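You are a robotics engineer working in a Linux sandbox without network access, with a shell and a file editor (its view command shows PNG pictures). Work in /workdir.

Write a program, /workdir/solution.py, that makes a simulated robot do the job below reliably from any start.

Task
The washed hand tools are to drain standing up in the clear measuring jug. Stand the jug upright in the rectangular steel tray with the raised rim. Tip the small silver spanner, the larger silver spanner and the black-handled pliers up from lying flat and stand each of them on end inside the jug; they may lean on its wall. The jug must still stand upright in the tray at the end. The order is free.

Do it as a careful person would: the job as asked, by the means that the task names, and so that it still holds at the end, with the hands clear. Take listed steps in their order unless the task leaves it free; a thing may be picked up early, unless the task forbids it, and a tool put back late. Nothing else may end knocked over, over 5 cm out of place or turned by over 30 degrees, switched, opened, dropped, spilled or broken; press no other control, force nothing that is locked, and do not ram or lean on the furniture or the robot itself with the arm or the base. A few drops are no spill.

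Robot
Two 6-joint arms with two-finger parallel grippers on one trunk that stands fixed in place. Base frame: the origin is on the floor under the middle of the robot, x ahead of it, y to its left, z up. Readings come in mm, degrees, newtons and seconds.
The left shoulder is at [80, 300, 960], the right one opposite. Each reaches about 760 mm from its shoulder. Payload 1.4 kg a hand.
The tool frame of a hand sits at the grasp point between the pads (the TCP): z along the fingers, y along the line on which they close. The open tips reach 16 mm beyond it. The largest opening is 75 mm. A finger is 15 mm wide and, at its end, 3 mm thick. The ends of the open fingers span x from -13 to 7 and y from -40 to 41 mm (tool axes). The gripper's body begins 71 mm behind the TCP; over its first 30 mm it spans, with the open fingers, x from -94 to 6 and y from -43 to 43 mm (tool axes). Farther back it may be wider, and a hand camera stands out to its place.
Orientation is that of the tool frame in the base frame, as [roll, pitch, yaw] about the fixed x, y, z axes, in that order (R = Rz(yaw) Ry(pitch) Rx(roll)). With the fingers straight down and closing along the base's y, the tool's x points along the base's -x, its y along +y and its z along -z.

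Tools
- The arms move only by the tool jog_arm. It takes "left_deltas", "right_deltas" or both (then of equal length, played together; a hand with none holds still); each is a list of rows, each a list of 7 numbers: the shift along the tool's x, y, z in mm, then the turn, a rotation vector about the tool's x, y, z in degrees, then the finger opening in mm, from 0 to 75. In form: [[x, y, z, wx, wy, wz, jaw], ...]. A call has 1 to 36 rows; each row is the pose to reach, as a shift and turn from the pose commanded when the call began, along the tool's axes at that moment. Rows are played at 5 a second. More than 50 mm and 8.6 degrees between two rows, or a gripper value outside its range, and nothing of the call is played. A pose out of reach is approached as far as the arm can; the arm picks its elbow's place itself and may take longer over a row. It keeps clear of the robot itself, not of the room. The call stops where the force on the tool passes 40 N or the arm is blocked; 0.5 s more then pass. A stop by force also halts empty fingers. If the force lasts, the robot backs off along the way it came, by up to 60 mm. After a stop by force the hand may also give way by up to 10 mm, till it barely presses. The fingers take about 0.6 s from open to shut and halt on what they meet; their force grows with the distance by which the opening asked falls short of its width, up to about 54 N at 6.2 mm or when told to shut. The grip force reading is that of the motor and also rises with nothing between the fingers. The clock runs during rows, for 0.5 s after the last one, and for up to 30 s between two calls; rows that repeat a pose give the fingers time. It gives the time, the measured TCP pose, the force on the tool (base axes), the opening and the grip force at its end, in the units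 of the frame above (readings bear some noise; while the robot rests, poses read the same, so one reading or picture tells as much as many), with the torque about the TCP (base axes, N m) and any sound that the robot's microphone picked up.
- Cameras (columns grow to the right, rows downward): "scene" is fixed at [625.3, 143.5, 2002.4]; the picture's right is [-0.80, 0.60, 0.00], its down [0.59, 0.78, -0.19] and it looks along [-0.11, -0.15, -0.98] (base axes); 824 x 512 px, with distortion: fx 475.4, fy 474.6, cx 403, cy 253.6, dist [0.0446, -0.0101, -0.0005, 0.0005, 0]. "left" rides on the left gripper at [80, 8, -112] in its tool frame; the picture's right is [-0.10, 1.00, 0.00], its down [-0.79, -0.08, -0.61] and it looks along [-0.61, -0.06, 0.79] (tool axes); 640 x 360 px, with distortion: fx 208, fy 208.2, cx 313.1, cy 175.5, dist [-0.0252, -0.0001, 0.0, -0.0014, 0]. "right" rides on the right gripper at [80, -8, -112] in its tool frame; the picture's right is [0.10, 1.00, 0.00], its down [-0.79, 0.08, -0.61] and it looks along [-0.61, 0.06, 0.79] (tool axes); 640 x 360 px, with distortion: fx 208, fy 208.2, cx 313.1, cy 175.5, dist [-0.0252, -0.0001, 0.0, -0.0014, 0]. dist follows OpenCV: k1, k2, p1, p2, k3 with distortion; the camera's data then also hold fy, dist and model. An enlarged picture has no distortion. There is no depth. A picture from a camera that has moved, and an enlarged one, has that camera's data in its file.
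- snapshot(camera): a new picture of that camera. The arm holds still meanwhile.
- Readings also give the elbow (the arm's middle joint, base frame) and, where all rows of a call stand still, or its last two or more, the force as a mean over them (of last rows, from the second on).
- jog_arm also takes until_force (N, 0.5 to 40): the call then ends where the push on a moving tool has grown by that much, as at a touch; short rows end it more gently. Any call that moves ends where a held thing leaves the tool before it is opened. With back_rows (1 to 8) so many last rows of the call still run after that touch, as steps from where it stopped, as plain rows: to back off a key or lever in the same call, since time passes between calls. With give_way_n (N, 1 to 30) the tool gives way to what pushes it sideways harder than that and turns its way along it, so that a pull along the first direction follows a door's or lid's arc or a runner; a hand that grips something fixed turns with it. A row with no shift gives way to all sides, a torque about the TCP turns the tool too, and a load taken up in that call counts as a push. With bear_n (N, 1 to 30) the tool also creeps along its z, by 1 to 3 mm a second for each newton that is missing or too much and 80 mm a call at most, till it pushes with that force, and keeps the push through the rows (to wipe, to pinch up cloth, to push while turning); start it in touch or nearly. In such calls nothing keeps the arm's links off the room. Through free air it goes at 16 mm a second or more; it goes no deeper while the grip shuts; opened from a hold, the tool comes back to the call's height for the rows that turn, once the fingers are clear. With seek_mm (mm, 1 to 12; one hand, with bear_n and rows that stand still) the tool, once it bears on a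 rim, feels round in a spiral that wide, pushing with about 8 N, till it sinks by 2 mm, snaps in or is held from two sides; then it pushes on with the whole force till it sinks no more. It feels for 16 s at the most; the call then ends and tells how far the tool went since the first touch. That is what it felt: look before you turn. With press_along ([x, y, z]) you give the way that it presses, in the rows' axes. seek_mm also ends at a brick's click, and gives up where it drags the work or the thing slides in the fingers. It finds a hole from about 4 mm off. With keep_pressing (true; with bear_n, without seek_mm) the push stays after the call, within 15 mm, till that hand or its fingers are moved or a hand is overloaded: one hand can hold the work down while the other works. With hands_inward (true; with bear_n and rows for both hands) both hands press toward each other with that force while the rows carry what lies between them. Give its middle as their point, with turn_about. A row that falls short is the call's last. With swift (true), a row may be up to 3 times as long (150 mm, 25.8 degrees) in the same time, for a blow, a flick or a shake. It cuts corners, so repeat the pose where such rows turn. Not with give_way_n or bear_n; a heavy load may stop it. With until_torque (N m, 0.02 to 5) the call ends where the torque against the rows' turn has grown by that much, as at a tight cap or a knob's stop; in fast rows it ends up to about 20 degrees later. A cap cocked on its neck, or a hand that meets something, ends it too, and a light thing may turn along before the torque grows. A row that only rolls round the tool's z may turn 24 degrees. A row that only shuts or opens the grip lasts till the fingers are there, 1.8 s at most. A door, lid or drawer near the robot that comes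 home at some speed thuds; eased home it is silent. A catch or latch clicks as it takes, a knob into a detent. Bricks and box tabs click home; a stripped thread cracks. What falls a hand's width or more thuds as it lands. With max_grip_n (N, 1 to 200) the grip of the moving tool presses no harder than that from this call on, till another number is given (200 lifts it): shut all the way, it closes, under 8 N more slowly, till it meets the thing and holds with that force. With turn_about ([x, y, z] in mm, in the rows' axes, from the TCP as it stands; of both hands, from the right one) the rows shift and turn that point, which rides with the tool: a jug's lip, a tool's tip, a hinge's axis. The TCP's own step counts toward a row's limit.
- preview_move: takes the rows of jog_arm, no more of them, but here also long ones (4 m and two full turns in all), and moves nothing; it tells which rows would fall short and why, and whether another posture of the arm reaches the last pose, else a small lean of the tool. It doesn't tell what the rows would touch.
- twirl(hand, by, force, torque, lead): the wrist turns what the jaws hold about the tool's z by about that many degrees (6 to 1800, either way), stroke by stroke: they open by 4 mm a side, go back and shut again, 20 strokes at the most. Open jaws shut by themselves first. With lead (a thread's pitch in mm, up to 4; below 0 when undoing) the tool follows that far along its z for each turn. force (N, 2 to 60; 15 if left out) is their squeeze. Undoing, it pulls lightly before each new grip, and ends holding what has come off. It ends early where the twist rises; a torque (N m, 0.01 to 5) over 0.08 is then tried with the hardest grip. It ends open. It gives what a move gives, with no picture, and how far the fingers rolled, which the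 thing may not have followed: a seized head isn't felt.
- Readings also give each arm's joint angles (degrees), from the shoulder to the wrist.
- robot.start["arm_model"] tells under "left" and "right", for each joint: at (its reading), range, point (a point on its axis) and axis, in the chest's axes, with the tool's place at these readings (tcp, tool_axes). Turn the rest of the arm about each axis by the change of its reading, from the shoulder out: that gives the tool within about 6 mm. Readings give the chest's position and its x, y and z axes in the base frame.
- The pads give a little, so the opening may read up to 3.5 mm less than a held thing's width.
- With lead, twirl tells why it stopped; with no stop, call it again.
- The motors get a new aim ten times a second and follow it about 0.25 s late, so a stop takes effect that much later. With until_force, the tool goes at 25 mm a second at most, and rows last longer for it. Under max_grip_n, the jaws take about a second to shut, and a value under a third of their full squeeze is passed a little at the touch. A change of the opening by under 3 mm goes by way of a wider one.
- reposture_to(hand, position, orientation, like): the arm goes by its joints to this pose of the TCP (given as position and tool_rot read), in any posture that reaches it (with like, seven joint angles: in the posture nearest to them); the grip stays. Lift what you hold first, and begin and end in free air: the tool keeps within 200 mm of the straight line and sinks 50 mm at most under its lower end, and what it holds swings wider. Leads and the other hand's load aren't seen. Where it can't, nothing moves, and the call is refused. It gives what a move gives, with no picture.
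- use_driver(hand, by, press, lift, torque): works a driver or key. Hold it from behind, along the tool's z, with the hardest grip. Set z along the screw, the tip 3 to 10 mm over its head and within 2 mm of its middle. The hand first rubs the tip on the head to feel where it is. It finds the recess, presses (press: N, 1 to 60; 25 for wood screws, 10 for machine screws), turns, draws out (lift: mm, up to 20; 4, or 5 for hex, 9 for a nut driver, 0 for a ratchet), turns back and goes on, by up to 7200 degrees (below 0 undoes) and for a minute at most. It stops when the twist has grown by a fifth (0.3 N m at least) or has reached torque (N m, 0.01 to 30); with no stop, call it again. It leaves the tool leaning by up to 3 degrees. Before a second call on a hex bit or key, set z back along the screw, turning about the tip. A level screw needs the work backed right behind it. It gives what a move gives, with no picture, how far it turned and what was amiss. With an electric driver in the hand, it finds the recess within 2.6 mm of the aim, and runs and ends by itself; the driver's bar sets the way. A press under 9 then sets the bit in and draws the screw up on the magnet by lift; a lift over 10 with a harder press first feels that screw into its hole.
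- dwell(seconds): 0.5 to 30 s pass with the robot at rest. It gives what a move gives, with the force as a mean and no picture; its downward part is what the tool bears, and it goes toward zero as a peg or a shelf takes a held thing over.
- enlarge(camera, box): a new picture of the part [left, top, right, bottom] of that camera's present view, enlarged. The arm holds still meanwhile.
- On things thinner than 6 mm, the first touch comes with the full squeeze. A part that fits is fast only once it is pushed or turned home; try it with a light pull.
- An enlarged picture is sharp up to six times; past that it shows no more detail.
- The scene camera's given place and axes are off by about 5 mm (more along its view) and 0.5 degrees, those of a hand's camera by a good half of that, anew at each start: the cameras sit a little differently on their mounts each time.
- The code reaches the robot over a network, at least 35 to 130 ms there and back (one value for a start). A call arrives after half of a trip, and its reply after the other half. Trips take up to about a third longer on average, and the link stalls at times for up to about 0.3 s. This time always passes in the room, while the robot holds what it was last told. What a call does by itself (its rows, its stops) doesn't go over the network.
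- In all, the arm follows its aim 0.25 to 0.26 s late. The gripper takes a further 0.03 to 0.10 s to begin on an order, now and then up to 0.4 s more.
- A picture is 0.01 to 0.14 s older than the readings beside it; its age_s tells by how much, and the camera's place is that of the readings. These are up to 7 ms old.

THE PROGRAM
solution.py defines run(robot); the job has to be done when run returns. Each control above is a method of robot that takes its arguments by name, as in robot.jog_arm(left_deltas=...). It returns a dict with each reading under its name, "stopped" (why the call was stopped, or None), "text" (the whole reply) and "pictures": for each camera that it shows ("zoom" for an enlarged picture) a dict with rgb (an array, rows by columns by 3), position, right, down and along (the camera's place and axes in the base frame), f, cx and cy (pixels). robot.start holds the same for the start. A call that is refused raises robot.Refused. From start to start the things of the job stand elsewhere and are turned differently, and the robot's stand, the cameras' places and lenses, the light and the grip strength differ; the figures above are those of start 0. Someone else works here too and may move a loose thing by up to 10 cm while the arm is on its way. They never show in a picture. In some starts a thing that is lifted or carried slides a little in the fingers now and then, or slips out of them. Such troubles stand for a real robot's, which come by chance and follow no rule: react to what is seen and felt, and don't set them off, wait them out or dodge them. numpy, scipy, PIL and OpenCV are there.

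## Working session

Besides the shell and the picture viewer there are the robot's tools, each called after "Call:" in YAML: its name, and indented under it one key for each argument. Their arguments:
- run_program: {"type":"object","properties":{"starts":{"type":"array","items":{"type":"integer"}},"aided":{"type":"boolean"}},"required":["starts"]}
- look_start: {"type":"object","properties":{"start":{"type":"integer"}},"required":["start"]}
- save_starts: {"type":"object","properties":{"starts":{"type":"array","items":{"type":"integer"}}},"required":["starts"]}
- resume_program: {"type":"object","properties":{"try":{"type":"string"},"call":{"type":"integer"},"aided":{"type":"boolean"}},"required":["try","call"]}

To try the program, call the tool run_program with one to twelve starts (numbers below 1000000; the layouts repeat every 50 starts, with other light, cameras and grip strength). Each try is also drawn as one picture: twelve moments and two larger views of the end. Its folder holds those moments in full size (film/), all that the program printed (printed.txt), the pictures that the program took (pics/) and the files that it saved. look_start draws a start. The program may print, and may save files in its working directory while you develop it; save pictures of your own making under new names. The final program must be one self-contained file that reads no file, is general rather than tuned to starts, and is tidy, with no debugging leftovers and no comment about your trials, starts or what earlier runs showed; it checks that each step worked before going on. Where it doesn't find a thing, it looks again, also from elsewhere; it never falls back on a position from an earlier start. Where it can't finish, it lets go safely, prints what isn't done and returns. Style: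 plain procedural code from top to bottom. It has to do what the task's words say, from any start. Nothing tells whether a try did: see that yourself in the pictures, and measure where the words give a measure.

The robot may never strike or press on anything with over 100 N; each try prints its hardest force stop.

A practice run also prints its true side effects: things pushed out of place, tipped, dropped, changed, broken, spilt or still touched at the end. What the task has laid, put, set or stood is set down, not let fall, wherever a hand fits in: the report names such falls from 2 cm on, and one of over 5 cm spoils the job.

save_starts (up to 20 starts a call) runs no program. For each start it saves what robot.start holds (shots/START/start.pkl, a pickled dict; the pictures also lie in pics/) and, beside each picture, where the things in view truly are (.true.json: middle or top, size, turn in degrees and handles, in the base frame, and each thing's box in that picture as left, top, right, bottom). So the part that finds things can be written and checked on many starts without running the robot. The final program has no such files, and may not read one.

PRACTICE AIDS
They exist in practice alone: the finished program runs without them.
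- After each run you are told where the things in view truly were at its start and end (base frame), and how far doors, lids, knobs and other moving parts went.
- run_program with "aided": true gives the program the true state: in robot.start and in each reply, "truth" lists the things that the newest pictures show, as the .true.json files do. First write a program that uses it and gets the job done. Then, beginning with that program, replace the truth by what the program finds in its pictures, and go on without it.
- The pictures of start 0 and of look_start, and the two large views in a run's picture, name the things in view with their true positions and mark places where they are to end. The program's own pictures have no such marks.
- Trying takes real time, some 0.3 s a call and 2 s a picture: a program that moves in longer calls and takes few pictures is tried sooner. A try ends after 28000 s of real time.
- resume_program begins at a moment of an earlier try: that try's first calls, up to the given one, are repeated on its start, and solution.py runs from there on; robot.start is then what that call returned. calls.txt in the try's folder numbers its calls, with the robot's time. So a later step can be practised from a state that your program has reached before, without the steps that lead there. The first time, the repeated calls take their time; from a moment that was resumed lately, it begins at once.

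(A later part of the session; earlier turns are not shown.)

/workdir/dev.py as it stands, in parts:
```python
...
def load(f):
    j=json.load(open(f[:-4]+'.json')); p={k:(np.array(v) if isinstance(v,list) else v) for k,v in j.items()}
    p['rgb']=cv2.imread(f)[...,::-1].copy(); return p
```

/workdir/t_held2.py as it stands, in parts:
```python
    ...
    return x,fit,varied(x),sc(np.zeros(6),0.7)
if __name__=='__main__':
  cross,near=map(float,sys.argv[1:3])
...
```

```bash
cd /workdir; cat src/p6.py src/p7.py
```

```text
# ---------------------------------------------------------------- the jug

JUG_LIFT, PINCH_OPENING = 40.0, 50.0


def grasp_turn(heading, tilt, roll):
    """Fingers down, tool x toward the heading; then tilted toward the heading and rolled about it."""
    return rot_z(heading) @ rot_x(roll) @ rot_y(-tilt) @ rot_x(180)


def jug_in_tray(world):
    things = world["things"]
    if "jug" not in things or "tray" not in things:
        return False
    middle = apply(inverse(on_bench(things["tray"]["place"])), on_bench(things["jug"]["place"])[0])
    return bool((np.abs(middle[:2]) < TRAY_HALF - JUG_BASE - 12).all())


def reach_to_spare(arm, pose):
    """The slack of the joints from a little under this pose to a little over it."""
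    return min(slack(arm, shifted(pose, height * UP)) for height in (-15, 20))


def pinch_pose(angle, way, tilt):
    """The hand in the jug's frame: a finger on each side of the wall, the tips 21 mm under the rim."""
    taper = np.degrees(np.arctan2(JUG_RIM - JUG_BASE, JUG_HEIGHT))
    R = grasp_turn(90 * way, -tilt, way * taper)
    ahead = (21 * np.tan(np.radians(tilt)) - 11.5 * np.cos(np.radians(tilt))) / 2
    corner = np.array([JUG_RIM - 3, -way * ahead, JUG_HEIGHT - 21])
    return chain((np.zeros(3), rot_z(angle)), (corner - R @ [6.5, 0, 16], R))


def pinches(world, arm):
    """The ways to pinch the jug's wall, as (merit, pinch); steep fingers are the better ones."""
    jug = on_bench(world["things"]["jug"]["place"])
    found = []
    for angle in (*range(40, 131, 10), *range(-40, -131, -10)):
        for way in (1, -1):
            for tilt in (34, 44, 54, 61, 67, 72):
                pinch = pinch_pose(angle, way, tilt)
                pose = chain(jug, pinch)
                spare = min(10, reach_to_spare(arm, pose))
                if spare > 2:
                    spare = min(spare, clearance(world, apply(pose, PALM), all_but()) - 5,
                                clearance(world, apply(pose, CAMERA), all_but()) - 14,
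                                clearance(world, apply(pose, hand_points(PINCH_OPENING)), TOOLS))
                if spare > 2:
                    found.append((spare - 0.25 * max(tilt - 44, 0) - 0.1 * max(abs(abs(angle) - 85) - 25, 0), pinch))
    return found


def settings(world, arm, pinch, yaw):
    """The places in the tray for the jug held so, as (merit, place): central and handy for the tools' arm."""
    tray = on_bench(world["things"]["tray"]["place"])
    tools_side = sum(thing["place"][1] for name, thing in world["things"].items() if name in TOOLS)
    shoulder = arm_base("left" if tools_side >= 0 else "right")
    found = []
    for toward, shift in ((shoulder, 0), (shoulder, 25), (shoulder, 60), (arm_base(arm["hand"]), 20), (arm_base(arm["hand"]), 40)):
        middle = apply(tray, np.clip(shift * unit(toward - tray[0]) @ tray[1], [-42, -14, 0], [42, 14, 0]))
        merit = -0.1 * np.linalg.norm(middle - tray[0]) - 0.2 * max(np.linalg.norm(middle - shoulder) - 625, 0)
        for twist in range(-130, 131, 10):
            place = np.r_[middle[:2], yaw + twist]
            spare = reach_to_spare(arm, chain(on_bench(place), pinch))
            if spare > 2 and middle[0] > min(world["edge"] + 55, tray[0][0] - 1):
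                handle = max(abs(wrap(place[2] - azimuth(middle - shoulder))) - 70, 0)
                found.append((merit + min(spare, 10) - 0.06 * handle - 0.02 * abs(twist), place))
    return found


def carry_poses(start, goal, pinch):
    lifted = [shifted(on_bench(place), JUG_LIFT * UP) for place in (start, goal)]
    count = int(max(np.linalg.norm((goal - start)[:2]) / 18, abs(goal[2] - start[2]) / 5)) + 1
    return [chain(pose, pinch) for pose in [lifted[0], *poses_between(*lifted, count)]]


def plan_jug(world, arm):
    """The best pinch and place in the tray, or None."""
    start = world["things"]["jug"]["place"]
    plans = [(merit + more, pinch, goal) for merit, pinch in pinches(world, arm)
             for more, goal in settings(world, arm, pinch, start[2])]
    for _, pinch, goal in sorted(plans, key=lambda plan: -plan[0]):
        if all(within_reach(arm, pose, 7) for pose in carry_poses(start, goal, pinch)):
            return pinch, goal
    return None


def carry_jug(robot, world, arm, pinch, goal):
    """Sets the pinched jug down in the tray or else back in its place; gives what went wrong, or None."""
    jug, trouble = world["things"]["jug"], None
    grasped = hand_pose(arm)[0][2]
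    move_by(robot, arm, JUG_LIFT * UP, 10)
    if holding(arm):
        move_by(robot, arm, (grasped + JUG_LIFT - hand_pose(arm)[0][2]) * UP, 10)
    lead = aimed_pose(arm)[0][2] - BENCH - pinch[0][2] - JUG_LIFT
    way = [shifted(pose, lead * UP) for pose in carry_poses(jug["place"], goal, pinch)]
    arrived = holding(arm) and follow(robot, arm, way[1:])
    if holding(arm) and not (arrived and still_there(robot, world, arm, "tray")):
        trouble = "the tray is no longer where it was seen" if arrived else "the jug met something"
        passed = np.argmin([np.linalg.norm(pose[0] - aimed_pose(arm)[0]) for pose in way])
        follow(robot, arm, way[passed::-1])
    if holding(arm):
        move_by(robot, arm, (grasped + 14 - hand_pose(arm)[0][2]) * UP, 6)
        lower_to_touch(robot, arm, grasped - 15, 5)
    if not holding(arm):
        return "the jug slipped out of the fingers"
    jug["place"] = jug["place"] if trouble else goal
    return trouble


def move_jug(robot, world, arm, pinch, goal):
    """Takes the jug by its wall into the tray; gives what went wrong, or None."""
    grasp = chain(on_bench(world["things"]["jug"]["place"]), pinch)
    if not travel(robot, world, arm, shifted(grasp, 65 * UP), BENCH + JUG_HEIGHT, opening=PINCH_OPENING):
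        return "the hand did not get to the jug"
    if not still_there(robot, world, arm, "jug"):
        return "the jug is no longer where it was seen"
    if move(robot, arm, grasp, 12) and lag(arm)[2] < 13:
        set_jaws(robot, arm, 0)
    trouble = carry_jug(robot, world, arm, pinch, goal) if holding(arm) else "the fingers missed the jug's wall"
    set_jaws(robot, arm, 30)
    move_by(robot, arm, 65 * UP, 12)
    return trouble


# ---------------------------------------------------------------- planning for the tools

ENDS = {"small spanner": [(-70.5, 0), (71, 0)], "large spanner": [(-87, 0), (87, 0)], "pliers": [(-90, 12), (87, 0)]}
# Places to grip a tool: x, y, the direction toward the end that is to go down, and a merit.
END_GRIPS = {"small spanner": [(-45, 0, 0, 0), (41, 0, 180, 0), (-61, 0, 0, -3), (60, 0, 180, -4)],
             "large spanner": [(-55, 0, 0, 0), (49, 0, 180, 0)],
             "pliers": [(-62, 38.2, -4, 0), (-62, -18, -4, 0)]}
OTHER_GRIPS = {"small spanner": [(x, 0, 0, -abs(x) / 25) for x in (-45, -22, 0, 22, 41)],
               "large spanner": [(x, 0, 0, -abs(x) / 25) for x in (-55, -28, 0, 25, 49)],
               "pliers": [(-40, 32.8, -20, 0), (-40, -17.7, 4, 0), (-70, 38.7, 0, -2), (-70, -17.1, -9, -2), (40, 0, 0, -2)]}
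GRIP_SECTION = {"small spanner": (11, 4), "large spanner": (15, 5), "pliers": (10, 13)}
BALANCE = {"small spanner": 2, "large spanner": 2, "pliers": -16}
SECTOR = {"small spanner": 60, "large spanner": -60, "pliers": 10}
OPENING, HOVER = 38.0, 45.0
# The gap behind a tool and the leans of the fingers with which to rake it, for ever farther tools.
RAKE_PASSES = [(11, (20, 28, 35, 42, 48)), (6, (20, 28, 35, 42, 48)), (0, (35, 42, 48, 52, 56))]


def fingertips(opening, back=0):
    """The corners of the fingers' cross-sections so far behind their ends."""
    return np.array([[x, side * (opening / 2 + d), 16 - back]
                     for x in (-5 - 0.92 * back, 6.5) for side in (1, -1) for d in (0, 3 + 0.21 * back)])


def make_grip(name, flipped, site, tilt, roll):
    """The hand's pose in the tool's frame, the lower fingertip on the bench, and the tool's foot and top."""
    mirror = -1 if flipped else 1
    width, height = GRIP_SECTION[name]
    R = grasp_turn(mirror * site[2], tilt, roll)
    position = np.array([site[0], mirror * site[1], height / 2]) - R @ [0, 0, 14]
    slide = unit(UP - R[:, 1] * R[2, 1])
    position -= slide * apply((position, R), fingertips(width))[:, 2].min() / slide[2]
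    top, foot = (np.array([x, mirror * y, height / 2]) for x, y in ENDS[name][::1 if abs(site[2]) < 90 else -1])
    merit = site[3] - 0.1 * abs(tilt - 22) - 0.2 * abs(roll)
    return {"pose": (position, R), "foot": foot, "top": top, "tilt": tilt, "roll": roll, "merit": merit}


def grip_choices(name, flipped, to_stand):
    """All grips on a tool: near an end to stand it up, or anywhere to lay it down elsewhere."""
    rolls = (0, 10, -10, 20, -20) if name == "pliers" else (0,)
    if to_stand:
        sites, tilts, rolls = END_GRIPS[name], (0, 8, 16, 24) if name == "pliers" else (12, 18, 24, 30), rolls[:3]
    else:
        sites = [(x, y, toward + back, merit) for x, y, toward, merit in OTHER_GRIPS[name] for back in (0, 180)]
        tilts = (-45, -38, -30, -20, -10, 0, 10, 20)
    grips = [make_grip(name, flipped, site, tilt, roll) for site in sites for tilt in tilts for roll in rolls]
    return [grip for grip in grips if apply(grip["pose"], np.vstack([PALM, CAMERA]))[:, 2].min() > 14]


def room_at_bench(world, arm, name, pose, opening):
    """What the joints and the hand have to spare with the fingertips on the bench; not above 0 if they don't fit."""
    spare = min(8, *(slack(arm, shifted(pose, height * UP)) - 1 for height in (-18, 10)))
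    if spare <= 0:
        return spare
    points = apply(pose, hand_points(opening))
    return min(spare, clearance(world, points, all_but(name)) - 3, clearance(world, points, ["jug"]) - 15,
               apply(pose, fingertips(opening))[:, 0].min() - world["edge"] + 2)


def ranked_grips(world, arm, name, place, choices):
    """The grips that the hand can take on a tool at this place, as (merit, grip), best first."""
    found = []
    for grip in choices:
        spare = room_at_bench(world, arm, name, chain(on_bench(place), grip["pose"]), OPENING)
        if spare > 0:
            failures = sum(np.linalg.norm(grip["pose"][0] - failed) < 12 for failed in world["failed grips"][name])
            found.append((spare + grip["merit"] - 3 * failures, grip))
    return sorted(found, key=lambda item: -item[0])


def standing_pose(world, grip, heading, lean, ahead, height):
    """The pose of a tool over the jug's floor, its foot so far ahead of the middle, leaning forward."""
    up = unit(grip["top"] - grip["foot"])
    side = unit(np.cross(up, grip["pose"][1][:, 2]))
    R = rot_z(heading) @ rot_y(lean) @ np.array([np.cross(side, up), side, up])
    foot = on_bench(world["things"]["jug"]["place"])[0] + rot_z(heading) @ [ahead, 0, TRAY_FLOOR + JUG_FLOOR + height]
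    return foot - R @ grip["foot"], R


def way_in(world, arm, name, grip, heading, lean, ahead, leeway):
    """The tool's poses from above the jug down to its floor, as upright as the arm allows; or None."""
    points, hand = tool_points(name, world["things"][name]), apply(grip["pose"], hand_points(20))
    poses = []
    for height in range(0, 196, 15):
        while True:
            pose = standing_pose(world, grip, heading, lean, ahead * (1 - height / 195), height)
            room = clearance(world, apply(pose, points), ["jug"])
            if slack(arm, chain(pose, grip["pose"])) > 1.5 - leeway / 3 and (room > min(height / 4, 18) or lean <= 0):
                break
            lean -= 3
            if lean < -40:
                return None
        if min(room, clearance(world, apply(pose, hand), ["jug"])) < min(3 + height / 6, 14) - leeway:
            return None
        poses.append(pose)
    return poses[::-1]


def plan_standing(world, arm, name, grip, snags=(), leeway=0):
    """The tool's poses on its way in and the pose in which it will lean on a free part of the wall; or None."""
    points, hand = tool_points(name, world["things"][name]), apply(grip["pose"], hand_points(32))
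    fingers = len(hand) - len(PALM) - len(MOTORS) - len(CAMERA)
    others = [other for other in TOOLS if other != name]
    outward = azimuth(on_bench(world["things"]["jug"]["place"])[0] - arm_base(arm["hand"]))
    options = []
    for aside in range(-75, 76, 15):
        for ahead in (18, 8, -4, -16):
            poses = {lean: standing_pose(world, grip, outward + aside, lean, ahead, 0) for lean in range(8, 36, 2)}
            resting = next((lean for lean in poses if clearance(world, apply(poses[lean], points), ["jug"]) < 6), 34)
            for lean in range(8, resting, 2):
                spare = min(8, reach_to_spare(arm, chain(poses[lean], grip["pose"])) - 2)
                if spare <= -leeway:
                    continue
                tool, held = apply(poses[lean], points), apply(poses[lean], hand)
                spare = min(spare, clearance(world, held[:fingers], ["jug"]) - 4,
                            clearance(world, held[fingers:], ["jug", "tray"]) - 10)
                if spare > -leeway:
                    apart = min(15, clearance(world, np.vstack([tool, held, apply(poses[resting], points)]), others))
                    merit = spare + 0.6 * apart - 0.05 * abs(aside - SECTOR[name]) - 0.2 * resting - 0.5 * (resting - lean)
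                    for snag in snags:
                        merit += 0.3 * min(60, np.linalg.norm(tool - apply(snag, points), axis=1)[[0, -1]].sum())
                    options.append((merit, outward + aside, lean, ahead, poses[resting]))
    for _, heading, lean, ahead, at_rest in sorted(options, key=lambda option: -option[0])[:25]:
        way = way_in(world, arm, name, grip, heading, lean, ahead, leeway)
        if way:
            return way, at_rest
    return None


def best_end_grip(world, arm, name, place, choices):
    """The best of these grips for taking the tool from this place to the jug, as (merit, grip)."""
    for merit, grip in ranked_grips(world, arm, name, place, choices):
        if "fits jug" not in grip:
            grip["fits jug"] = plan_standing(world, arm, name, grip) is not None
        if grip["fits jug"]:
            return merit, grip
    return -np.inf, None


def plan_pick(world, arm, name):
    """A grip with which to take the tool straight to the jug, or None; one on the tray's rim is relaid first."""
    thing = world["things"][name]
    if clearance(world, apply(on_bench(thing["place"]), tool_points(name, thing)), ["tray"]) < 0:
        return None
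    return best_end_grip(world, arm, name, thing["place"], grip_choices(name, thing["flipped"], True))[1]


def lies_free(world, name, place, margin):
    points = apply(on_bench(place), tool_points(name, world["things"][name]))
    return (points[:, 0].min() > world["edge"] + 8 and clearance(world, points, all_but(name)) > margin
            and (np.abs(apply(inverse(on_bench(world["things"]["tray"]["place"])), points[0])[:2]) > TRAY_HALF).any())


def plan_laying(world, arm, name, ys, merit_of):
    """A grip, and the nearest free place of some merit, at one of these y, to lay the tool; or None."""
    thing = world["things"][name]
    grips = [grip for _, grip in ranked_grips(world, arm, name, thing["place"], grip_choices(name, thing["flipped"], False))]
    places = [np.array([x, y, yaw]) for x in world["edge"] + np.arange(40, 200, 25) for y in ys for yaw in range(0, 360, 15)]
    places.sort(key=lambda p: np.linalg.norm(p[:2] - thing["place"][:2]) + abs(wrap(p[2] - thing["place"][2])))
    for least, margin in ((4.5, 20), (1, 12), (-4, 8)):
        for place in places if grips else []:
            if lies_free(world, name, place, margin) and merit_of(place) > least:
                for grip in grips[:12]:
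                    if room_at_bench(world, arm, name, chain(on_bench(place), grip["pose"]), OPENING) > 2:
                        return grip, place
    return None


def plan_relay(world, arm, name):
    """A grip, and a place to lay the tool so that the same hand can then take it to the jug; or None."""
    choices = grip_choices(name, world["things"][name]["flipped"], True)
    return plan_laying(world, arm, name, SIDE[arm["hand"]] * np.arange(130, 480, 55),
                       lambda place: best_end_grip(world, arm, name, place, choices)[0])


def plan_passing(world, arm, other, name):
    """A grip, and a place to lay the tool for the other hand, where that one is nearer to the jug; or None."""
    things = world["things"]
    if things["jug"]["place"][1] * SIDE[other["hand"]] < 0:
        return None
    choices = [grip for grip in grip_choices(name, things[name]["flipped"], False) if not grip["roll"]]
    return plan_laying(world, arm, name, np.arange(-160, 161, 40),
                       lambda place: max([-99] + [merit + 5 for merit, _ in ranked_grips(world, other, name, place, choices)]))


def rake_hands(name, outward, leans):
    """The ways to rake, as (opening, place along the tool, turn of the hand): on two fingertips, then on one."""
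    for opening, along in ((75, 0), (55, 0), (55, 14), (55, -14)):
        for lean in (20, 28, 35, 41, 46):
            yield opening, along, grasp_turn(0, -lean, 0)
    for along in (-16, -45, 14, 38) if name == "pliers" else (0, 15, -15, 30, -30, 50, -50, 68, -68):
        for lean in leans:
            for swing, tilt in ((90, 0), (-90, 0), (120, -15), (-120, -15))[:4 if lean < 50 else 2]:
                yield 0, along, rot_z(outward) @ rot_y(-lean) @ grasp_turn(swing, tilt, 0)


def rake_start(world, name, frame, opening, R, gap):
    """The hand's pose with its tips so far behind the tool, or its nearer handle, on the frame's x axis.

    With no gap the fingers rest on the tool's far edge, their tips off the bench, and draw it by friction.
    """
    thing, height = world["things"][name], GRIP_SECTION[name][1]
    points = apply(inverse(frame), apply(on_bench(thing["place"]), tool_points(name, thing)))
    across = points[np.abs(points[:, 1]) < opening / 2 + 12, 0]
    behind = across.min() if opening or np.ptp(across) < 45 + 15 * bool(gap) else across.max() - 18 + 6 * (not gap)
    ends = np.vstack([fingertips(opening, back) for back in range(0, 24, 2)]) @ R.T
    lowest = ends[ends[:, 2].argmin()]
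    front = ends[ends[:, 2] < lowest[2] + (height if gap else 2), 0].max()
    return chain(frame, (np.array([behind - gap - front, -ends[:8, 1].mean(), (0 if gap else height - 2) - lowest[2]]), R))


def dragged(place, frame, distance, lever):
    """Where a tool comes to lie when drawn along the frame's x axis; drawn off its middle, it trails round."""
    swing = np.degrees(np.arctan(np.sinh(distance * lever / (50 ** 2 + lever ** 2))))
    middle = rot_z(swing) @ (on_bench(place)[0] - frame[0]) + apply(frame, [distance, 0, 0])
    return np.r_[middle[:2], place[2] + swing]


def plan_rake(world, arm, name, longest):
    """A stroke that draws a far tool nearer: first pose, shift, opening and the tool's new place; or None."""
    thing = world["things"][name]
    place, choices = thing["place"], grip_choices(name, thing["flipped"], True)
    inward = azimuth(arm_base(arm["hand"]) - on_bench(place)[0])
    side = np.sign(wrap(inward - place[2]))
    for gap, leans in RAKE_PASSES:
        for opening, along, R in rake_hands(name, inward + 180 - place[2] - 90 * side, leans):
            frame = chain(on_bench(place), (np.array([along, 0, 0]), rot_z(90 * side)))
            start, strokes = rake_start(world, name, frame, opening, R, gap), []
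            for distance in range(10, longest + 1, 10) if room_at_bench(world, arm, name, start, opening) > 1 else []:
                end = dragged(place, frame, distance, 0 if opening else side * (along - BALANCE[name]))
                shift = (distance + gap) * frame[1][:, 0]
                if (abs(end[2] - place[2]) > 45 or not lies_free(world, name, end, 3 if distance < 30 else 8)
                        or room_at_bench(world, arm, name, shifted(start, shift), opening) <= 0):
                    break
                merit = max(best_end_grip(world, arm, name, end, choices)[0] - 0.01 * distance, 0.02 * distance - 20)
                strokes.append((merit, (start, shift, opening, end)))
            if len(strokes) > 2:
                return max(strokes[2:], key=lambda stroke: stroke[0])[1]
    return None
```

```bash
cd /workdir; cat src/p8.py src/p9.py; cat collect.py devwrap.py dev_solution.py sub.py hi.py lg.py t_side.py
```

```text
# ---------------------------------------------------------------- handling the tools

def hover_over(robot, world, arm, name, pose, opening):
    """Hovers over a pose at a tool and looks; gives the pose as the hand's camera corrects it, or None."""
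    thing = world["things"][name]
    if not travel(robot, world, arm, shifted(pose, HOVER * UP), opening=opening):
        return None
    fit, seen = seen_from_hand(robot, arm, name, thing, pose)
    if fit > 0.42:
        return seen
    return pose if doubted_before(thing) else None


def touch_bench(robot, arm, pose):
    """Brings the fingertips down onto the bench at this pose and presses lightly."""
    if not move(robot, arm, shifted(pose, 16 * UP), 8):
        return False
    move_by(robot, arm, -lag(arm) * [1, 1, 0])
    return lower_to_touch(robot, arm, pose[0][2] - 22, 11)


def pick_up(robot, world, arm, name, grip):
    """Takes a tool off the bench, and notes the bench's height as felt; gives what went wrong, or None."""
    planned = chain(on_bench(world["things"][name]["place"]), grip["pose"])
    pose = hover_over(robot, world, arm, name, planned, OPENING)
    if pose is None:
        return f"the {name} is no longer where it was seen"
    if touch_bench(robot, arm, pose):
        for opening in (26, 18) if grip["roll"] else ():
            move(robot, arm, shifted(aimed_pose(arm), -abs(grip["roll"]) / 10 * UP), opening=opening)
        set_jaws(robot, arm, 0)
    if not holding(arm):
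        world["failed grips"][name].append(grip["pose"][0])
        move(robot, arm, shifted(pose, HOVER * UP), 10, OPENING)
        return f"the fingers missed the {name}"
    arm["shift"] = arm["shift"] + (planned[0][2] - hand_pose(arm)[0][2]) * UP
    move_by(robot, arm, 55 * UP, 8)
    return None if holding(arm) else f"the {name} slipped out of the fingers"


def load_of(world, name, grip):
    return name, apply(inverse(grip["pose"]), tool_points(name, world["things"][name]))


def lay_down(robot, world, arm, name, grip, place, held=None):
    """Lays the tool, taken with the grip and now held so, on the bench; gives what went wrong, or None."""
    pose, load = chain(on_bench(place), grip["pose"]), load_of(world, name, held or grip)
    droop = max(BENCH - apply(pose, load[1])[:, 2].min(), 0)
    arrived = travel(robot, world, arm, shifted(pose, (40 + droop) * UP), load=load)
    if arrived and holding(arm):
        touch_bench(robot, arm, pose)
    if not holding(arm):
        return f"the {name} slipped out of the fingers"
    if not arrived:
        return f"the {name} did not get to its place"
    world["things"][name]["place"] = place
    move_by(robot, arm, 6 * UP)
    set_jaws(robot, arm, 30)
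    move(robot, arm, shifted(pose, HOVER * UP), 10)
    return None


def relay(robot, world, arm, name, grip, place):
    """Lays a tool in another place; gives what went wrong, or None."""
    return pick_up(robot, world, arm, name, grip) or lay_down(robot, world, arm, name, grip, place)


def rake(robot, world, arm, name, start, shift, opening, end):
    """Draws a tool toward the robot; gives what went wrong, or None."""
    start = hover_over(robot, world, arm, name, start, opening)
    if start is None:
        return f"the {name} is no longer where it was seen"
    touched = touch_bench(robot, arm, start)
    if touched and move_by(robot, arm, (lag(arm)[2] - 6) * UP) and move_by(robot, arm, shift, 8):
        move_by(robot, arm, -lag(arm) * [1, 1, 0], 8)
        world["things"][name]["place"] = end
    move_by(robot, arm, HOVER * UP + lag(arm) - 8 * unit(shift), 10)
    return None if touched else f"the fingers did not get behind the {name}"


def lower_into_jug(robot, arm, path):
    """Lowers the held tool along a path till it touches; gives how far above the path's end it stopped."""
    if all(follow(robot, arm, [pose], 8) and lag(arm)[2] < 13 for pose in path[1:-1]):
        move(robot, arm, shifted(path[-1], 10 * UP - lag(arm) * [1, 1, 0]), 6)
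        lower_to_touch(robot, arm, path[-1][0][2] - 30, 7)
    return hand_pose(arm)[0][2] - path[-1][0][2]


def start_watching(robot, world, arm, name, grip):
    """Places the free hand to watch the jug from the side; gives that arm and its picture, or None."""
    watcher = next(other for other in world["arms"].values() if other is not arm)
    heading = azimuth(chain(plan_standing(world, arm, name, grip)[0][0], grip["pose"])[1][:, 2])
    pose = side_viewpoint(world, watcher, heading, chain(on_bench(world["things"][name]["place"]), grip["pose"])[0])
    if pose is None or not travel(robot, world, watcher, pose, BENCH + 80, opening=75):
        return None
    robot.dwell(seconds=0.5)
    return watcher, placed_picture(robot, watcher)


def foot_in_hand(grip):
    return apply(inverse(grip["pose"]), grip["foot"])


def stand_in_jug(robot, world, arm, name, grip, watch):
    """Stands the held tool on the jug's floor and lets go, or else lays it back; gives what went wrong, or None."""
    thing, held, snags, trouble = world["things"][name], grip, [], f"the {name} found no room in the jug"
    for _ in range(7):
        plan = plan_standing(world, arm, name, held, snags) or plan_standing(world, arm, name, held, snags, 4)
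        if not plan:
            break
        poses, at_rest = plan
        path = [chain(pose, held["pose"]) for pose in poses]
        thing["pose"] = chain(inverse(on_bench(world["things"]["jug"]["place"])), at_rest)
        if not travel(robot, world, arm, path[0], load=load_of(world, name, held)) or not holding(arm):
            break
        if not still_there(robot, world, arm, "jug"):
            trouble = "the jug is no longer where it was seen"
            break
        if watch:
            fit, seen = hanging_grip(watch[1], placed_picture(robot, watch[0]), arm, name, thing, grip)
            if fit > 0.25 and np.linalg.norm(foot_in_hand(seen) - foot_in_hand(held)) > 14:
                held = seen
                continue
        short = lower_into_jug(robot, arm, path)
        if not holding(arm):
            break
        if short < 16 + 7 * len(snags):
            set_jaws(robot, arm, grip_width(arm) + 14)
            move_by(robot, arm, -28 * aimed_pose(arm)[1][:, 2], 6)
            move_by(robot, arm, 80 * UP, 12)
            return None
        snags.append(poses[-1])
        follow(robot, arm, [pose for pose in path[::-1] if pose[0][2] > hand_pose(arm)[0][2]] or path[:1], 10)
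    if not holding(arm):
        return f"the {name} slipped out of the fingers"
    return lay_down(robot, world, arm, name, grip, thing["place"], held) or trouble


def put_in_jug(robot, world, arm, name, grip):
    """Takes a tool from the bench to the jug and sees that it is there; gives what went wrong, or None."""
    thing, jug = world["things"][name], world["things"]["jug"]["place"]
    before = zoom_on(robot, world, "jug", jug)
    watch = start_watching(robot, world, arm, name, grip)
    trouble = pick_up(robot, world, arm, name, grip)
    if trouble:
        return trouble
    trouble = stand_in_jug(robot, world, arm, name, grip, watch)
    clear_hands(robot, world)
    if trouble:
        survey(robot, world)
    if not trouble or name not in world["things"]:
        if change_in_jug(before, zoom_on(robot, world, "jug", jug), jug) < 100:
            return trouble or f"the {name} is not seen in the jug"
        world["things"].pop(name, None)
        world["standing"][name] = thing
    return trouble


# ---------------------------------------------------------------- the job

MOST_STEPS, MOST_SETBACKS = 36, 7


def nearer_first(arms, thing):
    return sorted(arms.values(), key=lambda arm: -SIDE[arm["hand"]] * thing["place"][1])


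def jug_step(robot, world, arms):
    """Takes the jug to the tray; gives whether an arm could try, and what went wrong."""
    if "jug" in world["things"] and "tray" in world["things"]:
        for arm in nearer_first(arms, world["things"]["jug"]):
            plan = plan_jug(world, arm)
            if plan:
                return True, move_jug(robot, world, arm, *plan)
    return False, "the jug or the tray is not seen or is out of reach"


def plan_tools(world, arms):
    """The next thing to do with a tool, as (action, arm, name, what else the action needs), or None."""
    lying = [name for name in TOOLS if name in world["things"]]
    for crowded in (False, True):
        for name in [name for name in lying if world["setbacks"][name] < MOST_SETBACKS]:
            view = {**world, "things": {key: thing for key, thing in world["things"].items()
                                        if not (crowded and key in lying and key != name)}}
            near, far = nearer_first(arms, world["things"][name])
            for arm in (near, far):
                if grip := plan_pick(view, arm, name):
                    return put_in_jug, arm, name, [grip]
            for arm in (near, far):
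                if laying := plan_relay(view, arm, name):
                    return relay, arm, name, laying
            if laying := plan_passing(view, near, far, name):
                return relay, near, name, laying
            for arm in (near, far):
                if stroke := plan_rake(view, arm, name, 50 if crowded else 190):
                    return rake, arm, name, stroke
    return None


def tool_step(robot, world, arms):
    """Stands a tool in the jug or moves it to a better place for that; gives what jug_step gives."""
    plan = plan_tools(world, arms)
    if plan is None:
        return False, "the remaining tools are not seen or are out of reach"
    action, arm, name, details = plan
    trouble = action(robot, world, arm, name, *details)
    world["setbacks"][name] += bool(trouble)
    return True, trouble


def not_done(world):
    open_points = [] if jug_in_tray(world) else ["the jug does not stand in the tray"]
    return open_points + [f"the {name} does not stand in the jug" for name in TOOLS if name not in world["standing"]]


def do_job(robot, world, arms):
    first_parking(robot, arms)
    survey(robot, world)
    look_around(robot, world, arms)
    for arm in arms.values():
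        if not calibrate_hand(robot, world, arm):
            print(f"The {arm['hand']} hand's place is known only roughly.")
    idle = 0
    for _ in range(MOST_STEPS):
        if not not_done(world) or idle > 1:
            return
        tried, trouble = (tool_step if jug_in_tray(world) else jug_step)(robot, world, arms)
        idle = 0 if tried else idle + 1
        if trouble:
            print(f"Looking again: {trouble}.")
        clear_hands(robot, world)
        survey(robot, world)
        if not tried or not jug_in_tray(world):
            look_around(robot, world, arms)


def run(robot):
    world = {"scene": robot.start["pictures"]["scene"], "things": {}, "standing": {}, "edge": 370.0, "edge seen": False,
             "failed grips": {name: [] for name in TOOLS}, "setbacks": dict.fromkeys(TOOLS, 0)}
    arms = world["arms"] = {hand: new_arm(hand) for hand in ("right", "left")}
    try:
        do_job(robot, world, arms)
    except robot.Refused as refusal:
        print(f"A move was refused: {refusal}")
        for arm in arms.values():
            let_go(robot, arm)
    for point in not_done(world):
        print(f"Not done: {point}.")
    if not not_done(world):
        print("The jug stands in the tray with all three tools in it.")
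"""dev: logs and saves the side views"""
import pickle, numpy as np, main, devwrap
from main import *
def install(save=True):
    f=main.hanging_grip; h=main.put_in_jug; sw=main.start_watching; ch=main.clear_hands; S={'n':0}; D={}
    def slim(p): return {k:v for k,v in p.items() if k!='edges'}
    def f2(empty,picture,arm,name,thing,grip):
        fit,seen=f(empty,picture,arm,name,thing,grip); T=devwrap.truth(S['r'].last).get(name.split()[0]); H=hand_pose(arm)
        P0,P=chain(H,inverse(grip['pose'])),chain(H,inverse(seen['pose'])); tilt=lambda P: np.degrees(np.arccos(P[1][2,2]))
        c=[0,(18 if name=='pliers' else 0)*(-1 if thing['flipped'] else 1),4]
        devwrap.log(f"SIDE {name.split()[0]} fit {fit:.2f} turn {turn_vector(seen['pose'][1].T@grip['pose'][1])} foot moved {np.linalg.norm(foot_in_hand(seen)-foot_in_hand(grip)):.0f} tilt plan {tilt(P0):.0f} est {tilt(P):.0f} true {T and T['tilt']}",T and (np.array(T['centre'])-apply(P,c)))
        D.setdefault('tops',[]).append(dict(empty=slim(empty),picture=slim(picture),arm={k:arm[k] for k in('hand','offsets','shift','jaw')}|{'reply':{k:v for k,v in arm['reply'].items() if k not in('pictures','truth')}},name=name,thing=dict(thing),grip=grip,truth=T))
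        return fit,seen
    def sw2(*a):
        r=S['w']=sw(*a); devwrap.log('WATCH',r and hand_pose(r[0])[0]); return r
    def h2(robot,world,arm,name,grip):
        D.clear(); S['r']=robot; j=world['things']['jug']['place'].copy()
        D.update(name=name,jug=j,thing=dict(world['things'][name]),tray=world['things']['tray']['place'].copy(),scene_before=slim(zoom(robot,world,on_bench(j)[0],600)))
        r=h(robot,world,arm,name,grip); D['result']=r; D['scene_after']=slim(zoom(robot,world,on_bench(j)[0],600)); D['truth_after']=devwrap.truth(robot.last)
        S['n']+=1
        if save: pickle.dump(D,open(f"side{S['n']}.pkl",'wb'))
        return r
    main.hanging_grip=f2; main.put_in_jug=h2; main.start_watching=sw2
"""dev logging around main's functions"""
import sys,time,pickle,builtins,functools
sys.path.insert(0,'/workdir')
import numpy as np, main
np.set_printoptions(precision=1,suppress=True,linewidth=220)
def log(*a):
    with open('log.txt','a') as f: builtins.print(*a,file=f)
def short(x,d=0):
    if isinstance(x,(float,np.floating)): return f'{x:.2f}'
    if isinstance(x,np.ndarray): return str(x).replace('  ',' ') if x.size<=7 else '.'
    if isinstance(x,dict):
        if 'rgb' in x: return 'pic'
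        if 'things' in x: return ''
        if 'hand' in x: return x['hand']
        if 'tilt' in x: return f"grip(a{x['tilt']} b{x['roll']} {x['pose'][0]})"
        return '{'+','.join(f'{k}:{short(v)}' for k,v in x.items())+'}'
    if isinstance(x,(tuple,list)): return '('+','.join(short(v) for v in x[:6])+')' if len(x)<7 else '..'
    if isinstance(x,(str,int,bool,np.bool_,np.integer)) or x is None: return str(x)
    return ''
def trace(*names):
    for n in names:
        if not hasattr(main,n): continue
        def w(*a,_f=getattr(main,n),_n=n,**k):
            t=time.process_time(); r=_f(*a,**k)
            if _n=='calibrate': log('CAL',a[0]['hand'],a[0]['offsets'],a[0]['shift'],short(r)); return r
            log(f'{_n}({" ".join(filter(None,map(short,a)))[:150]}) -> {short(r)[:260]} [{time.process_time()-t:.1f}s]'); return r
        setattr(main,n,w)
def truth(r):
    o={}
    for x in r.get('truth',[]):
        n={'measuring jug':'jug','circlip pliers':'pliers','drying tray':'tray'}.get(x['name'])
        if x['name']=='spanner': n='small' if max(x['size'])<160 else 'large'
        if n and 'centre' in x: o[n]=x
    return o
def tshort(r): return ' '.join(f"{k}{[int(v) for v in x['centre']]}y{x['yaw']:.0f}t{x['tilt']}z{int(x['foot_top_z'][0])}".replace(' ','') for k,x in truth(r).items())
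class Robot:
    def __init__(s,r,keep=False): s.r=r; s.start=r.start; s.Refused=r.Refused; s.n=0; s.arms={}; s.pics=[]; s.keep=keep
    def __getattr__(s,name):
        f=getattr(s.r,name)
        def w(**k):
            r=f(**k); s.n+=1; s.last=r
            if name=='jog_arm':
                h='left' if 'left_deltas' in k else 'right'; rows=k[h+'_deltas']; e=''
                a=s.arms.get(h)
                if a and a['aim'] is not None:
                    row=np.array(rows[-1]); p,R=main.chain(main.forward(h,a['aim']),(row[:3],main.turn(row[3:6])))
                    pm,Rm=main.read_pose({'hand':h,'reply':r}); e=f"err {pm-p} {main.turn_vector(Rm@R.T)} at {main.hand_pose({**a,'reply':r})[0]}".replace('  ',' ')
                log(f"  #{s.n} t{r['clock']} {h[0]} n{len(rows)} {e} F{r[h+'_force']} w{r[h+'_grip_width']}/{rows[-1][6]:.0f} g{r[h+'_gripper_force']}",r['stopped'] or '',*[(kk,v) for kk,v in r.items() if 'reach' in kk or 'sound' in kk or 'hear' in kk])
            elif name in('snapshot','enlarge'):
                log(f'  #{s.n} {name} {k.get("camera")}',tshort(r))
            else: log(f'  #{s.n} {name}',r['stopped'] or '')
            return r
        return w
def wrap(robot):
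    R=Robot(robot); f=main.new_arm
    def na(h): R.arms[h]=f(h); return R.arms[h]
    main.new_arm=na
    return R
def inhand():
    f=main.stand_in_jug; g=main.lower_into_jug; S={}
    def report(tag):
        robot,world,arm,name,grip=S['a'][:5]
        main.zoom_on(robot,world,'jug',world['things']['jug']['place']); T=truth(robot.last); k=name.split()[0]
        if k not in T or 'jug' not in T: return
        P=main.chain(main.hand_pose(arm),main.inverse(grip['pose'])); x=T[k]; j=T['jug']; th=world['things'][name]
        jt=np.array(j['centre'])[:2]-14*main.rot_z(j['yaw'])[:2,0]; je=world['things']['jug']['place'][:2]
        c=main.apply(P,[0,(18 if k=='pliers' else 0)*(-1 if th['flipped'] else 1),4]); out=main.hand_pose(arm)[1][:,2]*[1,1,0]; out=main.unit(out)
        e=np.r_[np.array(x['centre'])[:2]-jt-(c[:2]-je),x['centre'][2]-c[2]]
        up=P[1]@main.unit(grip['top']-grip['foot']); lean=np.degrees(np.arcsin(up@out)); tp=np.degrees(np.arccos(P[1][2,2])); tt=180-x['tilt'] if th['flipped'] and k=='pliers' else x['tilt']
        foot=main.apply(P,grip['foot'])
        log(f"INHAND {tag} {k} a{grip['tilt']} b{grip['roll']} x{grip['pose'][0][0]:.0f} F{int(th['flipped'])} lean {lean:.0f} tilt pred {tp:.0f} true {x['tilt']} centre err out {e@out:.0f} side {e@np.cross(main.UP,out):.0f} z {e[2]:.0f} foot {(foot[:2]-je)@out[:2]:.0f} az {main.azimuth(out):.0f}")
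    def f2(*a): S['a']=a; return f(*a)
    def g2(*a):
        report('top'); r=g(*a); report('low'); return r
    main.stand_in_jug=f2; main.lower_into_jug=g2
import sys
sys.path.insert(0,'/workdir')
import devwrap, main
devwrap.trace('refine','find_edge','calibrate','calibrate_hand','plan_jug','move_jug','lower_to_touch','survey','plan_pick','plan_relay','plan_passing','plan_rake','pick_up','lay_down','rake','stand_in_jug','touch_bench','seen_from_hand','still_there','change_in_jug','lower_into_jug','put_in_jug','look_around','carry_jug','best_find')
import collect; collect.install()
def run(robot):
    main.run(devwrap.wrap(robot))
def sub(f,a,b):
    f='/workdir/src/'+f+'.py'; s=open(f).read(); assert s.count(a)==1,(f,a,s.count(a)); open(f,'w').write(s.replace(a,b))
def between(f,a,b,new):
    f='/workdir/src/'+f+'.py'; s=open(f).read(); i=s.index(a); j=s.index(b,i+1) if b else len(s); open(f,'w').write(s[:i]+new+s[j:])
import sys,re
# hi.py run : high level trace
for run in sys.argv[1:]:
    print('==',run); n=0; last=''
    for l in open(f'runs/{run}/log.txt').read().split('\n'):
        m=re.match(r'  #(\d+)',l)
        if m:
            n=int(m.group(1))
            if 'enlarge' in l: last=l
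            if 'stopped' in l: print(n,l[l.index('stopped'):][:90])
            continue
        k=l.split('(')[0].split(' ')[0]
        if k in('refine','survey','lower_to_touch','touch_bench','calibrate_hand','plan_jug','look_around','find_edge','','best_find','carry_jug'): continue
        if l.split('->')[-1].strip().startswith('None') and k not in('put_in_jug','rake','lay_down','move_jug'): continue
        l=re.sub(r'\[\d+\.\ds\]','',l); l=re.sub(r'\[ +','[',l); l=re.sub(' +',' ',l).replace(' spanner','').replace('left ','').replace('flipped:False,','').replace('flipped:True,','F,')
        if k in('put_in_jug','rake','lay_down','move_jug','stand_in_jug','pick_up','lower_into_jug','change_in_jug'): l=k+' ->'+l.split('->')[1]
        if k=='seen_from_hand': l=re.sub(r',fit:.*?\}','',l).replace('seen_from_hand','hover')
        print(n,l[:130])
    print(' '.join(w for w in last.split()[3:] if not w.startswith('tray')))
import sys,re
# lg.py run from_pattern_index to : compact log view
L=open(f'runs/{sys.argv[1]}/log.txt').read().split('\n'); a,b=int(sys.argv[2]),int(sys.argv[3]); n=0; only=sys.argv[4].split(',') if len(sys.argv)>4 else []
for i,l in enumerate(L):
    m=re.match(r'  #(\d+)',l)
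    if m: n=int(m.group(1))
    if not a<=n<=b: continue
    if 'enlarge' in l or 'snapshot' in l:
        keep=[w for w in l.split()[3:] if any(w.startswith(o) for o in only)]
        if 'snapshot' in l or (keep and 'enlarge' not in L[i-2]): print(f'#{n}',l.split()[2],*keep)
        continue
    if l.startswith('refine') and 'snapshot' not in L[i-1] and ' r n' not in L[i-2] and ' l n' not in L[i-2]: continue
    if 'reposture' in l or l.startswith('survey'): continue
    l=re.sub(r' F\[.*?\]','',l); l=re.sub(r'\[0\.\ds\]','',l); l=re.sub(r'\[ +','[',l); l=re.sub(' +',' ',l)
    print(l[:170])
from t_stress import *
import collections
C=collections.Counter()
for k in range(0,60):
    w,A,n=case(k)
    if w is None: continue
    w['arms']=A; o=[]
    for it in range(22):
        if not [n for n in TOOLS if n in w['things']]: break
        p=plan_tools(w,A)
        if p is None: break
        act,a,n,r=p
        if act is put_in_jug:
            g=r[0]; way,P=plan_standing(w,a,n,g); h=azimuth(chain(way[0],g['pose'])[1][:,2]); b=A['left' if a['hand']=='right' else 'right']
            v=side_viewpoint(w,b,h,chain(on_bench(w['things'][n]['place']),g['pose'])[0])
            if v is None: o.append((int(h),None)); C['none']+=1
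            else:
                aside=round(wrap(azimuth(v[1][:,2])-h+90*SIDE[b['hand']])); C[abs(aside)]+=1; o.append((int(h),aside,int(np.degrees(np.arccos(v[1][2,2]))),v[0].round().astype(int).tolist()))
            w['standing'][n]=w['things'].pop(n); w['standing'][n]['pose']=chain(inverse(on_bench(w['things']['jug']['place'])),P)
        elif act is relay: w['things'][n]['place']=r[1]
        else: w['things'][n]['place']=r[3]
    if k<6 or any(x[1] is None for x in o): print(k,w['things']['jug']['place'].round(),o)
print(C)
```

```bash
cd /workdir; ls runs/*/side*.pkl; nproc; cat > t_hang.py <<'E'
import pickle,glob,sys,numpy as np,cv2
import main
from main import *
np.set_printoptions(precision=1,suppress=True,linewidth=200)
def cases():
    for f in sorted(glob.glob('runs/*/side*.pkl')):
        D=pickle.load(open(f,'rb'))
        for i,t in enumerate(D.get('tops',[])):
            yield f[5:].replace('/side','_').replace('.pkl','').replace('start','')+f'_{i}',t
if __name__=='__main__':
    for k,t in cases():
        T=t['truth']; print(k,t['name'],t['grip']['tilt'],t['grip']['roll'],T)
E
python t_hang.py | cut -c1-330
```

```text
runs/027_start10/side1.pkl
runs/027_start10/side2.pkl
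runs/027_start10/side3.pkl
runs/027_start10/side4.pkl
runs/027_start10/side5.pkl
runs/027_start10/side6.pkl
runs/027_start10/side7.pkl
runs/027_start10/side8.pkl
runs/027_start112/side1.pkl
runs/027_start112/side2.pkl
runs/027_start112/side3.pkl
runs/027_start50/side1.pkl
runs/027_start50/side2.pkl
runs/027_start50/side3.pkl
runs/027_start50/side4.pkl
runs/027_start50/side5.pkl
runs/027_start53/side1.pkl
runs/027_start53/side2.pkl
runs/027_start53/side3.pkl
runs/027_start53/side4.pkl
runs/027_start55/side1.pkl
runs/027_start55/side2.pkl
runs/027_start55/side3.pkl
runs/027_start57/side1.pkl
runs/027_start57/side2.pkl
runs/027_start57/side3.pkl
runs/027_start57/side4.pkl
2
027_10_1_0 small spanner 24 0 {'name': 'spanner', 'centre': [596.0, 22.0, 1170.0], 'size': [141.0, 23.0, 7.0], 'yaw': -27.0, 'tilt': 101, 'foot_top_z': [1100.0, 1240.0], 'handles': [[596.0, 22.0, 1170.0]]}
027_10_1_1 small spanner 24 0 {'name': 'spanner', 'centre': [608.0, 16.0, 1174.0], 'size': [141.0, 23.0, 7.0], 'yaw': -27.0, 'tilt': 103, 'foot_top_z': [1105.0, 1243.0], 'handles': [[608.0, 16.0, 1173.0]]}
027_10_2_0 large spanner 24 0 {'name': 'spanner', 'centre': [592.0, 28.0, 1186.0], 'size': [174.0, 30.0, 9.0], 'yaw': 167.0, 'tilt': 103, 'foot_top_z': [1100.0, 1273.0], 'handles': [[592.0, 27.0, 1187.0]]}
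027_10_2_1 large spanner 24 0 {'name': 'spanner', 'centre': [602.0, 27.0, 1186.0], 'size': [174.0, 30.0, 9.0], 'yaw': 128.0, 'tilt': 109, 'foot_top_z': [1102.0, 1270.0], 'handles': [[602.0, 26.0, 1187.0]]}
027_10_4_0 large spanner 24 0 {'name': 'spanner', 'centre': [596.0, 20.0, 1188.0], 'size': [174.0, 30.0, 9.0], 'yaw': -47.0, 'tilt': 111, 'foot_top_z': [1105.0, 1270.0], 'handles': [[596.0, 21.0, 1187.0]]}
027_10_6_0 large spanner 24 0 {'name': 'spanner', 'centre': [595.0, 27.0, 1179.0], 'size': [174.0, 30.0, 9.0], 'yaw': -44.0, 'tilt': 105, 'foot_top_z': [1094.0, 1264.0], 'handles': [[596.0, 27.0, 1178.0]]}
027_10_8_0 pliers 24 -10 {'name': 'circlip pliers', 'centre': [585.0, 16.0, 1168.0], 'size': [180.0, 54.0, 14.0], 'yaw': -35.0, 'tilt': 102, 'foot_top_z': [1078.0, 1258.0]}
027_112_1_0 small spanner 24 0 {'name': 'spanner', 'centre': [560.0, 95.0, 1174.0], 'size': [141.0, 23.0, 7.0], 'yaw': 151.0, 'tilt': 92, 'foot_top_z': [1103.0, 1244.0], 'handles': [[560.0, 95.0, 1174.0]]}
027_112_2_0 large spanner 24 0 {'name': 'spanner', 'centre': [549.0, 108.0, 1183.0], 'size': [174.0, 30.0, 9.0], 'yaw': -63.0, 'tilt': 100, 'foot_top_z': [1096.0, 1270.0], 'handles': [[550.0, 108.0, 1183.0]]}
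027_112_3_0 pliers 8 10 {'name': 'circlip pliers', 'centre': [571.0, 86.0, 1176.0], 'size': [180.0, 54.0, 14.0], 'yaw': 169.0, 'tilt': 80, 'foot_top_z': [1085.0, 1268.0]}
027_50_3_0 small spanner 18 0 {'name': 'spanner', 'centre': [521.0, 4.0, 1172.0], 'size': [141.0, 23.0, 7.0], 'yaw': -21.0, 'tilt': 93, 'foot_top_z': [1101.0, 1242.0], 'handles': [[521.0, 5.0, 1171.0]]}
027_50_4_0 large spanner 24 0 {'name': 'spanner', 'centre': [521.0, 12.0, 1185.0], 'size': [174.0, 30.0, 9.0], 'yaw': 142.0, 'tilt': 93, 'foot_top_z': [1098.0, 1272.0], 'handles': [[520.0, 12.0, 1185.0]]}
027_50_4_1 large spanner 24 0 {'name': 'spanner', 'centre': [502.0, 21.0, 1174.0], 'size': [174.0, 30.0, 9.0], 'yaw': -69.0, 'tilt': 89, 'foot_top_z': [1087.0, 1261.0], 'handles': [[502.0, 21.0, 1175.0]]}
027_50_5_0 pliers 24 10 {'name': 'circlip pliers', 'centre': [523.0, -10.0, 1176.0], 'size': [180.0, 54.0, 14.0], 'yaw': -45.0, 'tilt': 101, 'foot_top_z': [1083.0, 1270.0]}
027_50_5_1 pliers 24 10 {'name': 'circlip pliers', 'centre': [511.0, -3.0, 1176.0], 'size': [180.0, 54.0, 14.0], 'yaw': -51.0, 'tilt': 98, 'foot_top_z': [1083.0, 1270.0]}
027_53_1_0 small spanner 12 0 {'name': 'spanner', 'centre': [597.0, -56.0, 1177.0], 'size': [141.0, 23.0, 7.0], 'yaw': 136.0, 'tilt': 100, 'foot_top_z': [1107.0, 1248.0], 'handles': [[597.0, -56.0, 1178.0]]}
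027_53_2_0 large spanner 12 0 {'name': 'spanner', 'centre': [583.0, -44.0, 1188.0], 'size': [174.0, 30.0, 9.0], 'yaw': -56.0, 'tilt': 99, 'foot_top_z': [1101.0, 1274.0], 'handles': [[583.0, -43.0, 1187.0]]}
027_53_2_1 large spanner 12 0 {'name': 'spanner', 'centre': [593.0, -53.0, 1182.0], 'size': [174.0, 30.0, 9.0], 'yaw': -38.0, 'tilt': 99, 'foot_top_z': [1096.0, 1269.0], 'handles': [[593.0, -53.0, 1182.0]]}
027_53_3_0 large spanner 12 0 {'name': 'spanner', 'centre': [619.0, -73.0, 1186.0], 'size': [174.0, 30.0, 9.0], 'yaw': 12.0, 'tilt': 94, 'foot_top_z': [1099.0, 1273.0], 'handles': [[619.0, -72.0, 1185.0]]}
027_53_4_0 pliers 8 -10 {'name': 'circlip pliers', 'centre': [600.0, -72.0, 1165.0], 'size': [180.0, 54.0, 14.0], 'yaw': -54.0, 'tilt': 100, 'foot_top_z': [1075.0, 1256.0]}
027_55_1_0 small spanner 24 0 {'name': 'spanner', 'centre': [428.0, -12.0, 1169.0], 'size': [141.0, 23.0, 7.0], 'yaw': -14.0, 'tilt': 96, 'foot_top_z': [1099.0, 1240.0], 'handles': [[428.0, -12.0, 1169.0]]}
027_55_2_0 large spanner 18 0 {'name': 'spanner', 'centre': [441.0, 10.0, 1180.0], 'size': [174.0, 30.0, 9.0], 'yaw': -92.0, 'tilt': 107, 'foot_top_z': [1095.0, 1265.0], 'handles': [[442.0, 10.0, 1179.0]]}
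027_55_3_0 pliers 8 -10 {'name': 'circlip pliers', 'centre': [440.0, -20.0, 1182.0], 'size': [180.0, 54.0, 14.0], 'yaw': 179.0, 'tilt': 81, 'foot_top_z': [1090.0, 1274.0]}
027_57_1_0 small spanner 18 0 {'name': 'spanner', 'centre': [530.0, 68.0, 1175.0], 'size': [141.0, 23.0, 7.0], 'yaw': -9.0, 'tilt': 87, 'foot_top_z': [1105.0, 1246.0], 'handles': [[530.0, 67.0, 1176.0]]}
027_57_2_0 large spanner 24 0 {'name': 'spanner', 'centre': [525.0, 88.0, 1192.0], 'size': [174.0, 30.0, 9.0], 'yaw': 113.0, 'tilt': 104, 'foot_top_z': [1106.0, 1277.0], 'handles': [[524.0, 88.0, 1192.0]]}
027_57_4_0 pliers 16 0 {'name': 'circlip pliers', 'centre': [534.0, 54.0, 1166.0], 'size': [180.0, 54.0, 14.0], 'yaw': -150.0, 'tilt': 89, 'foot_top_z': [1075.0, 1257.0]}
```

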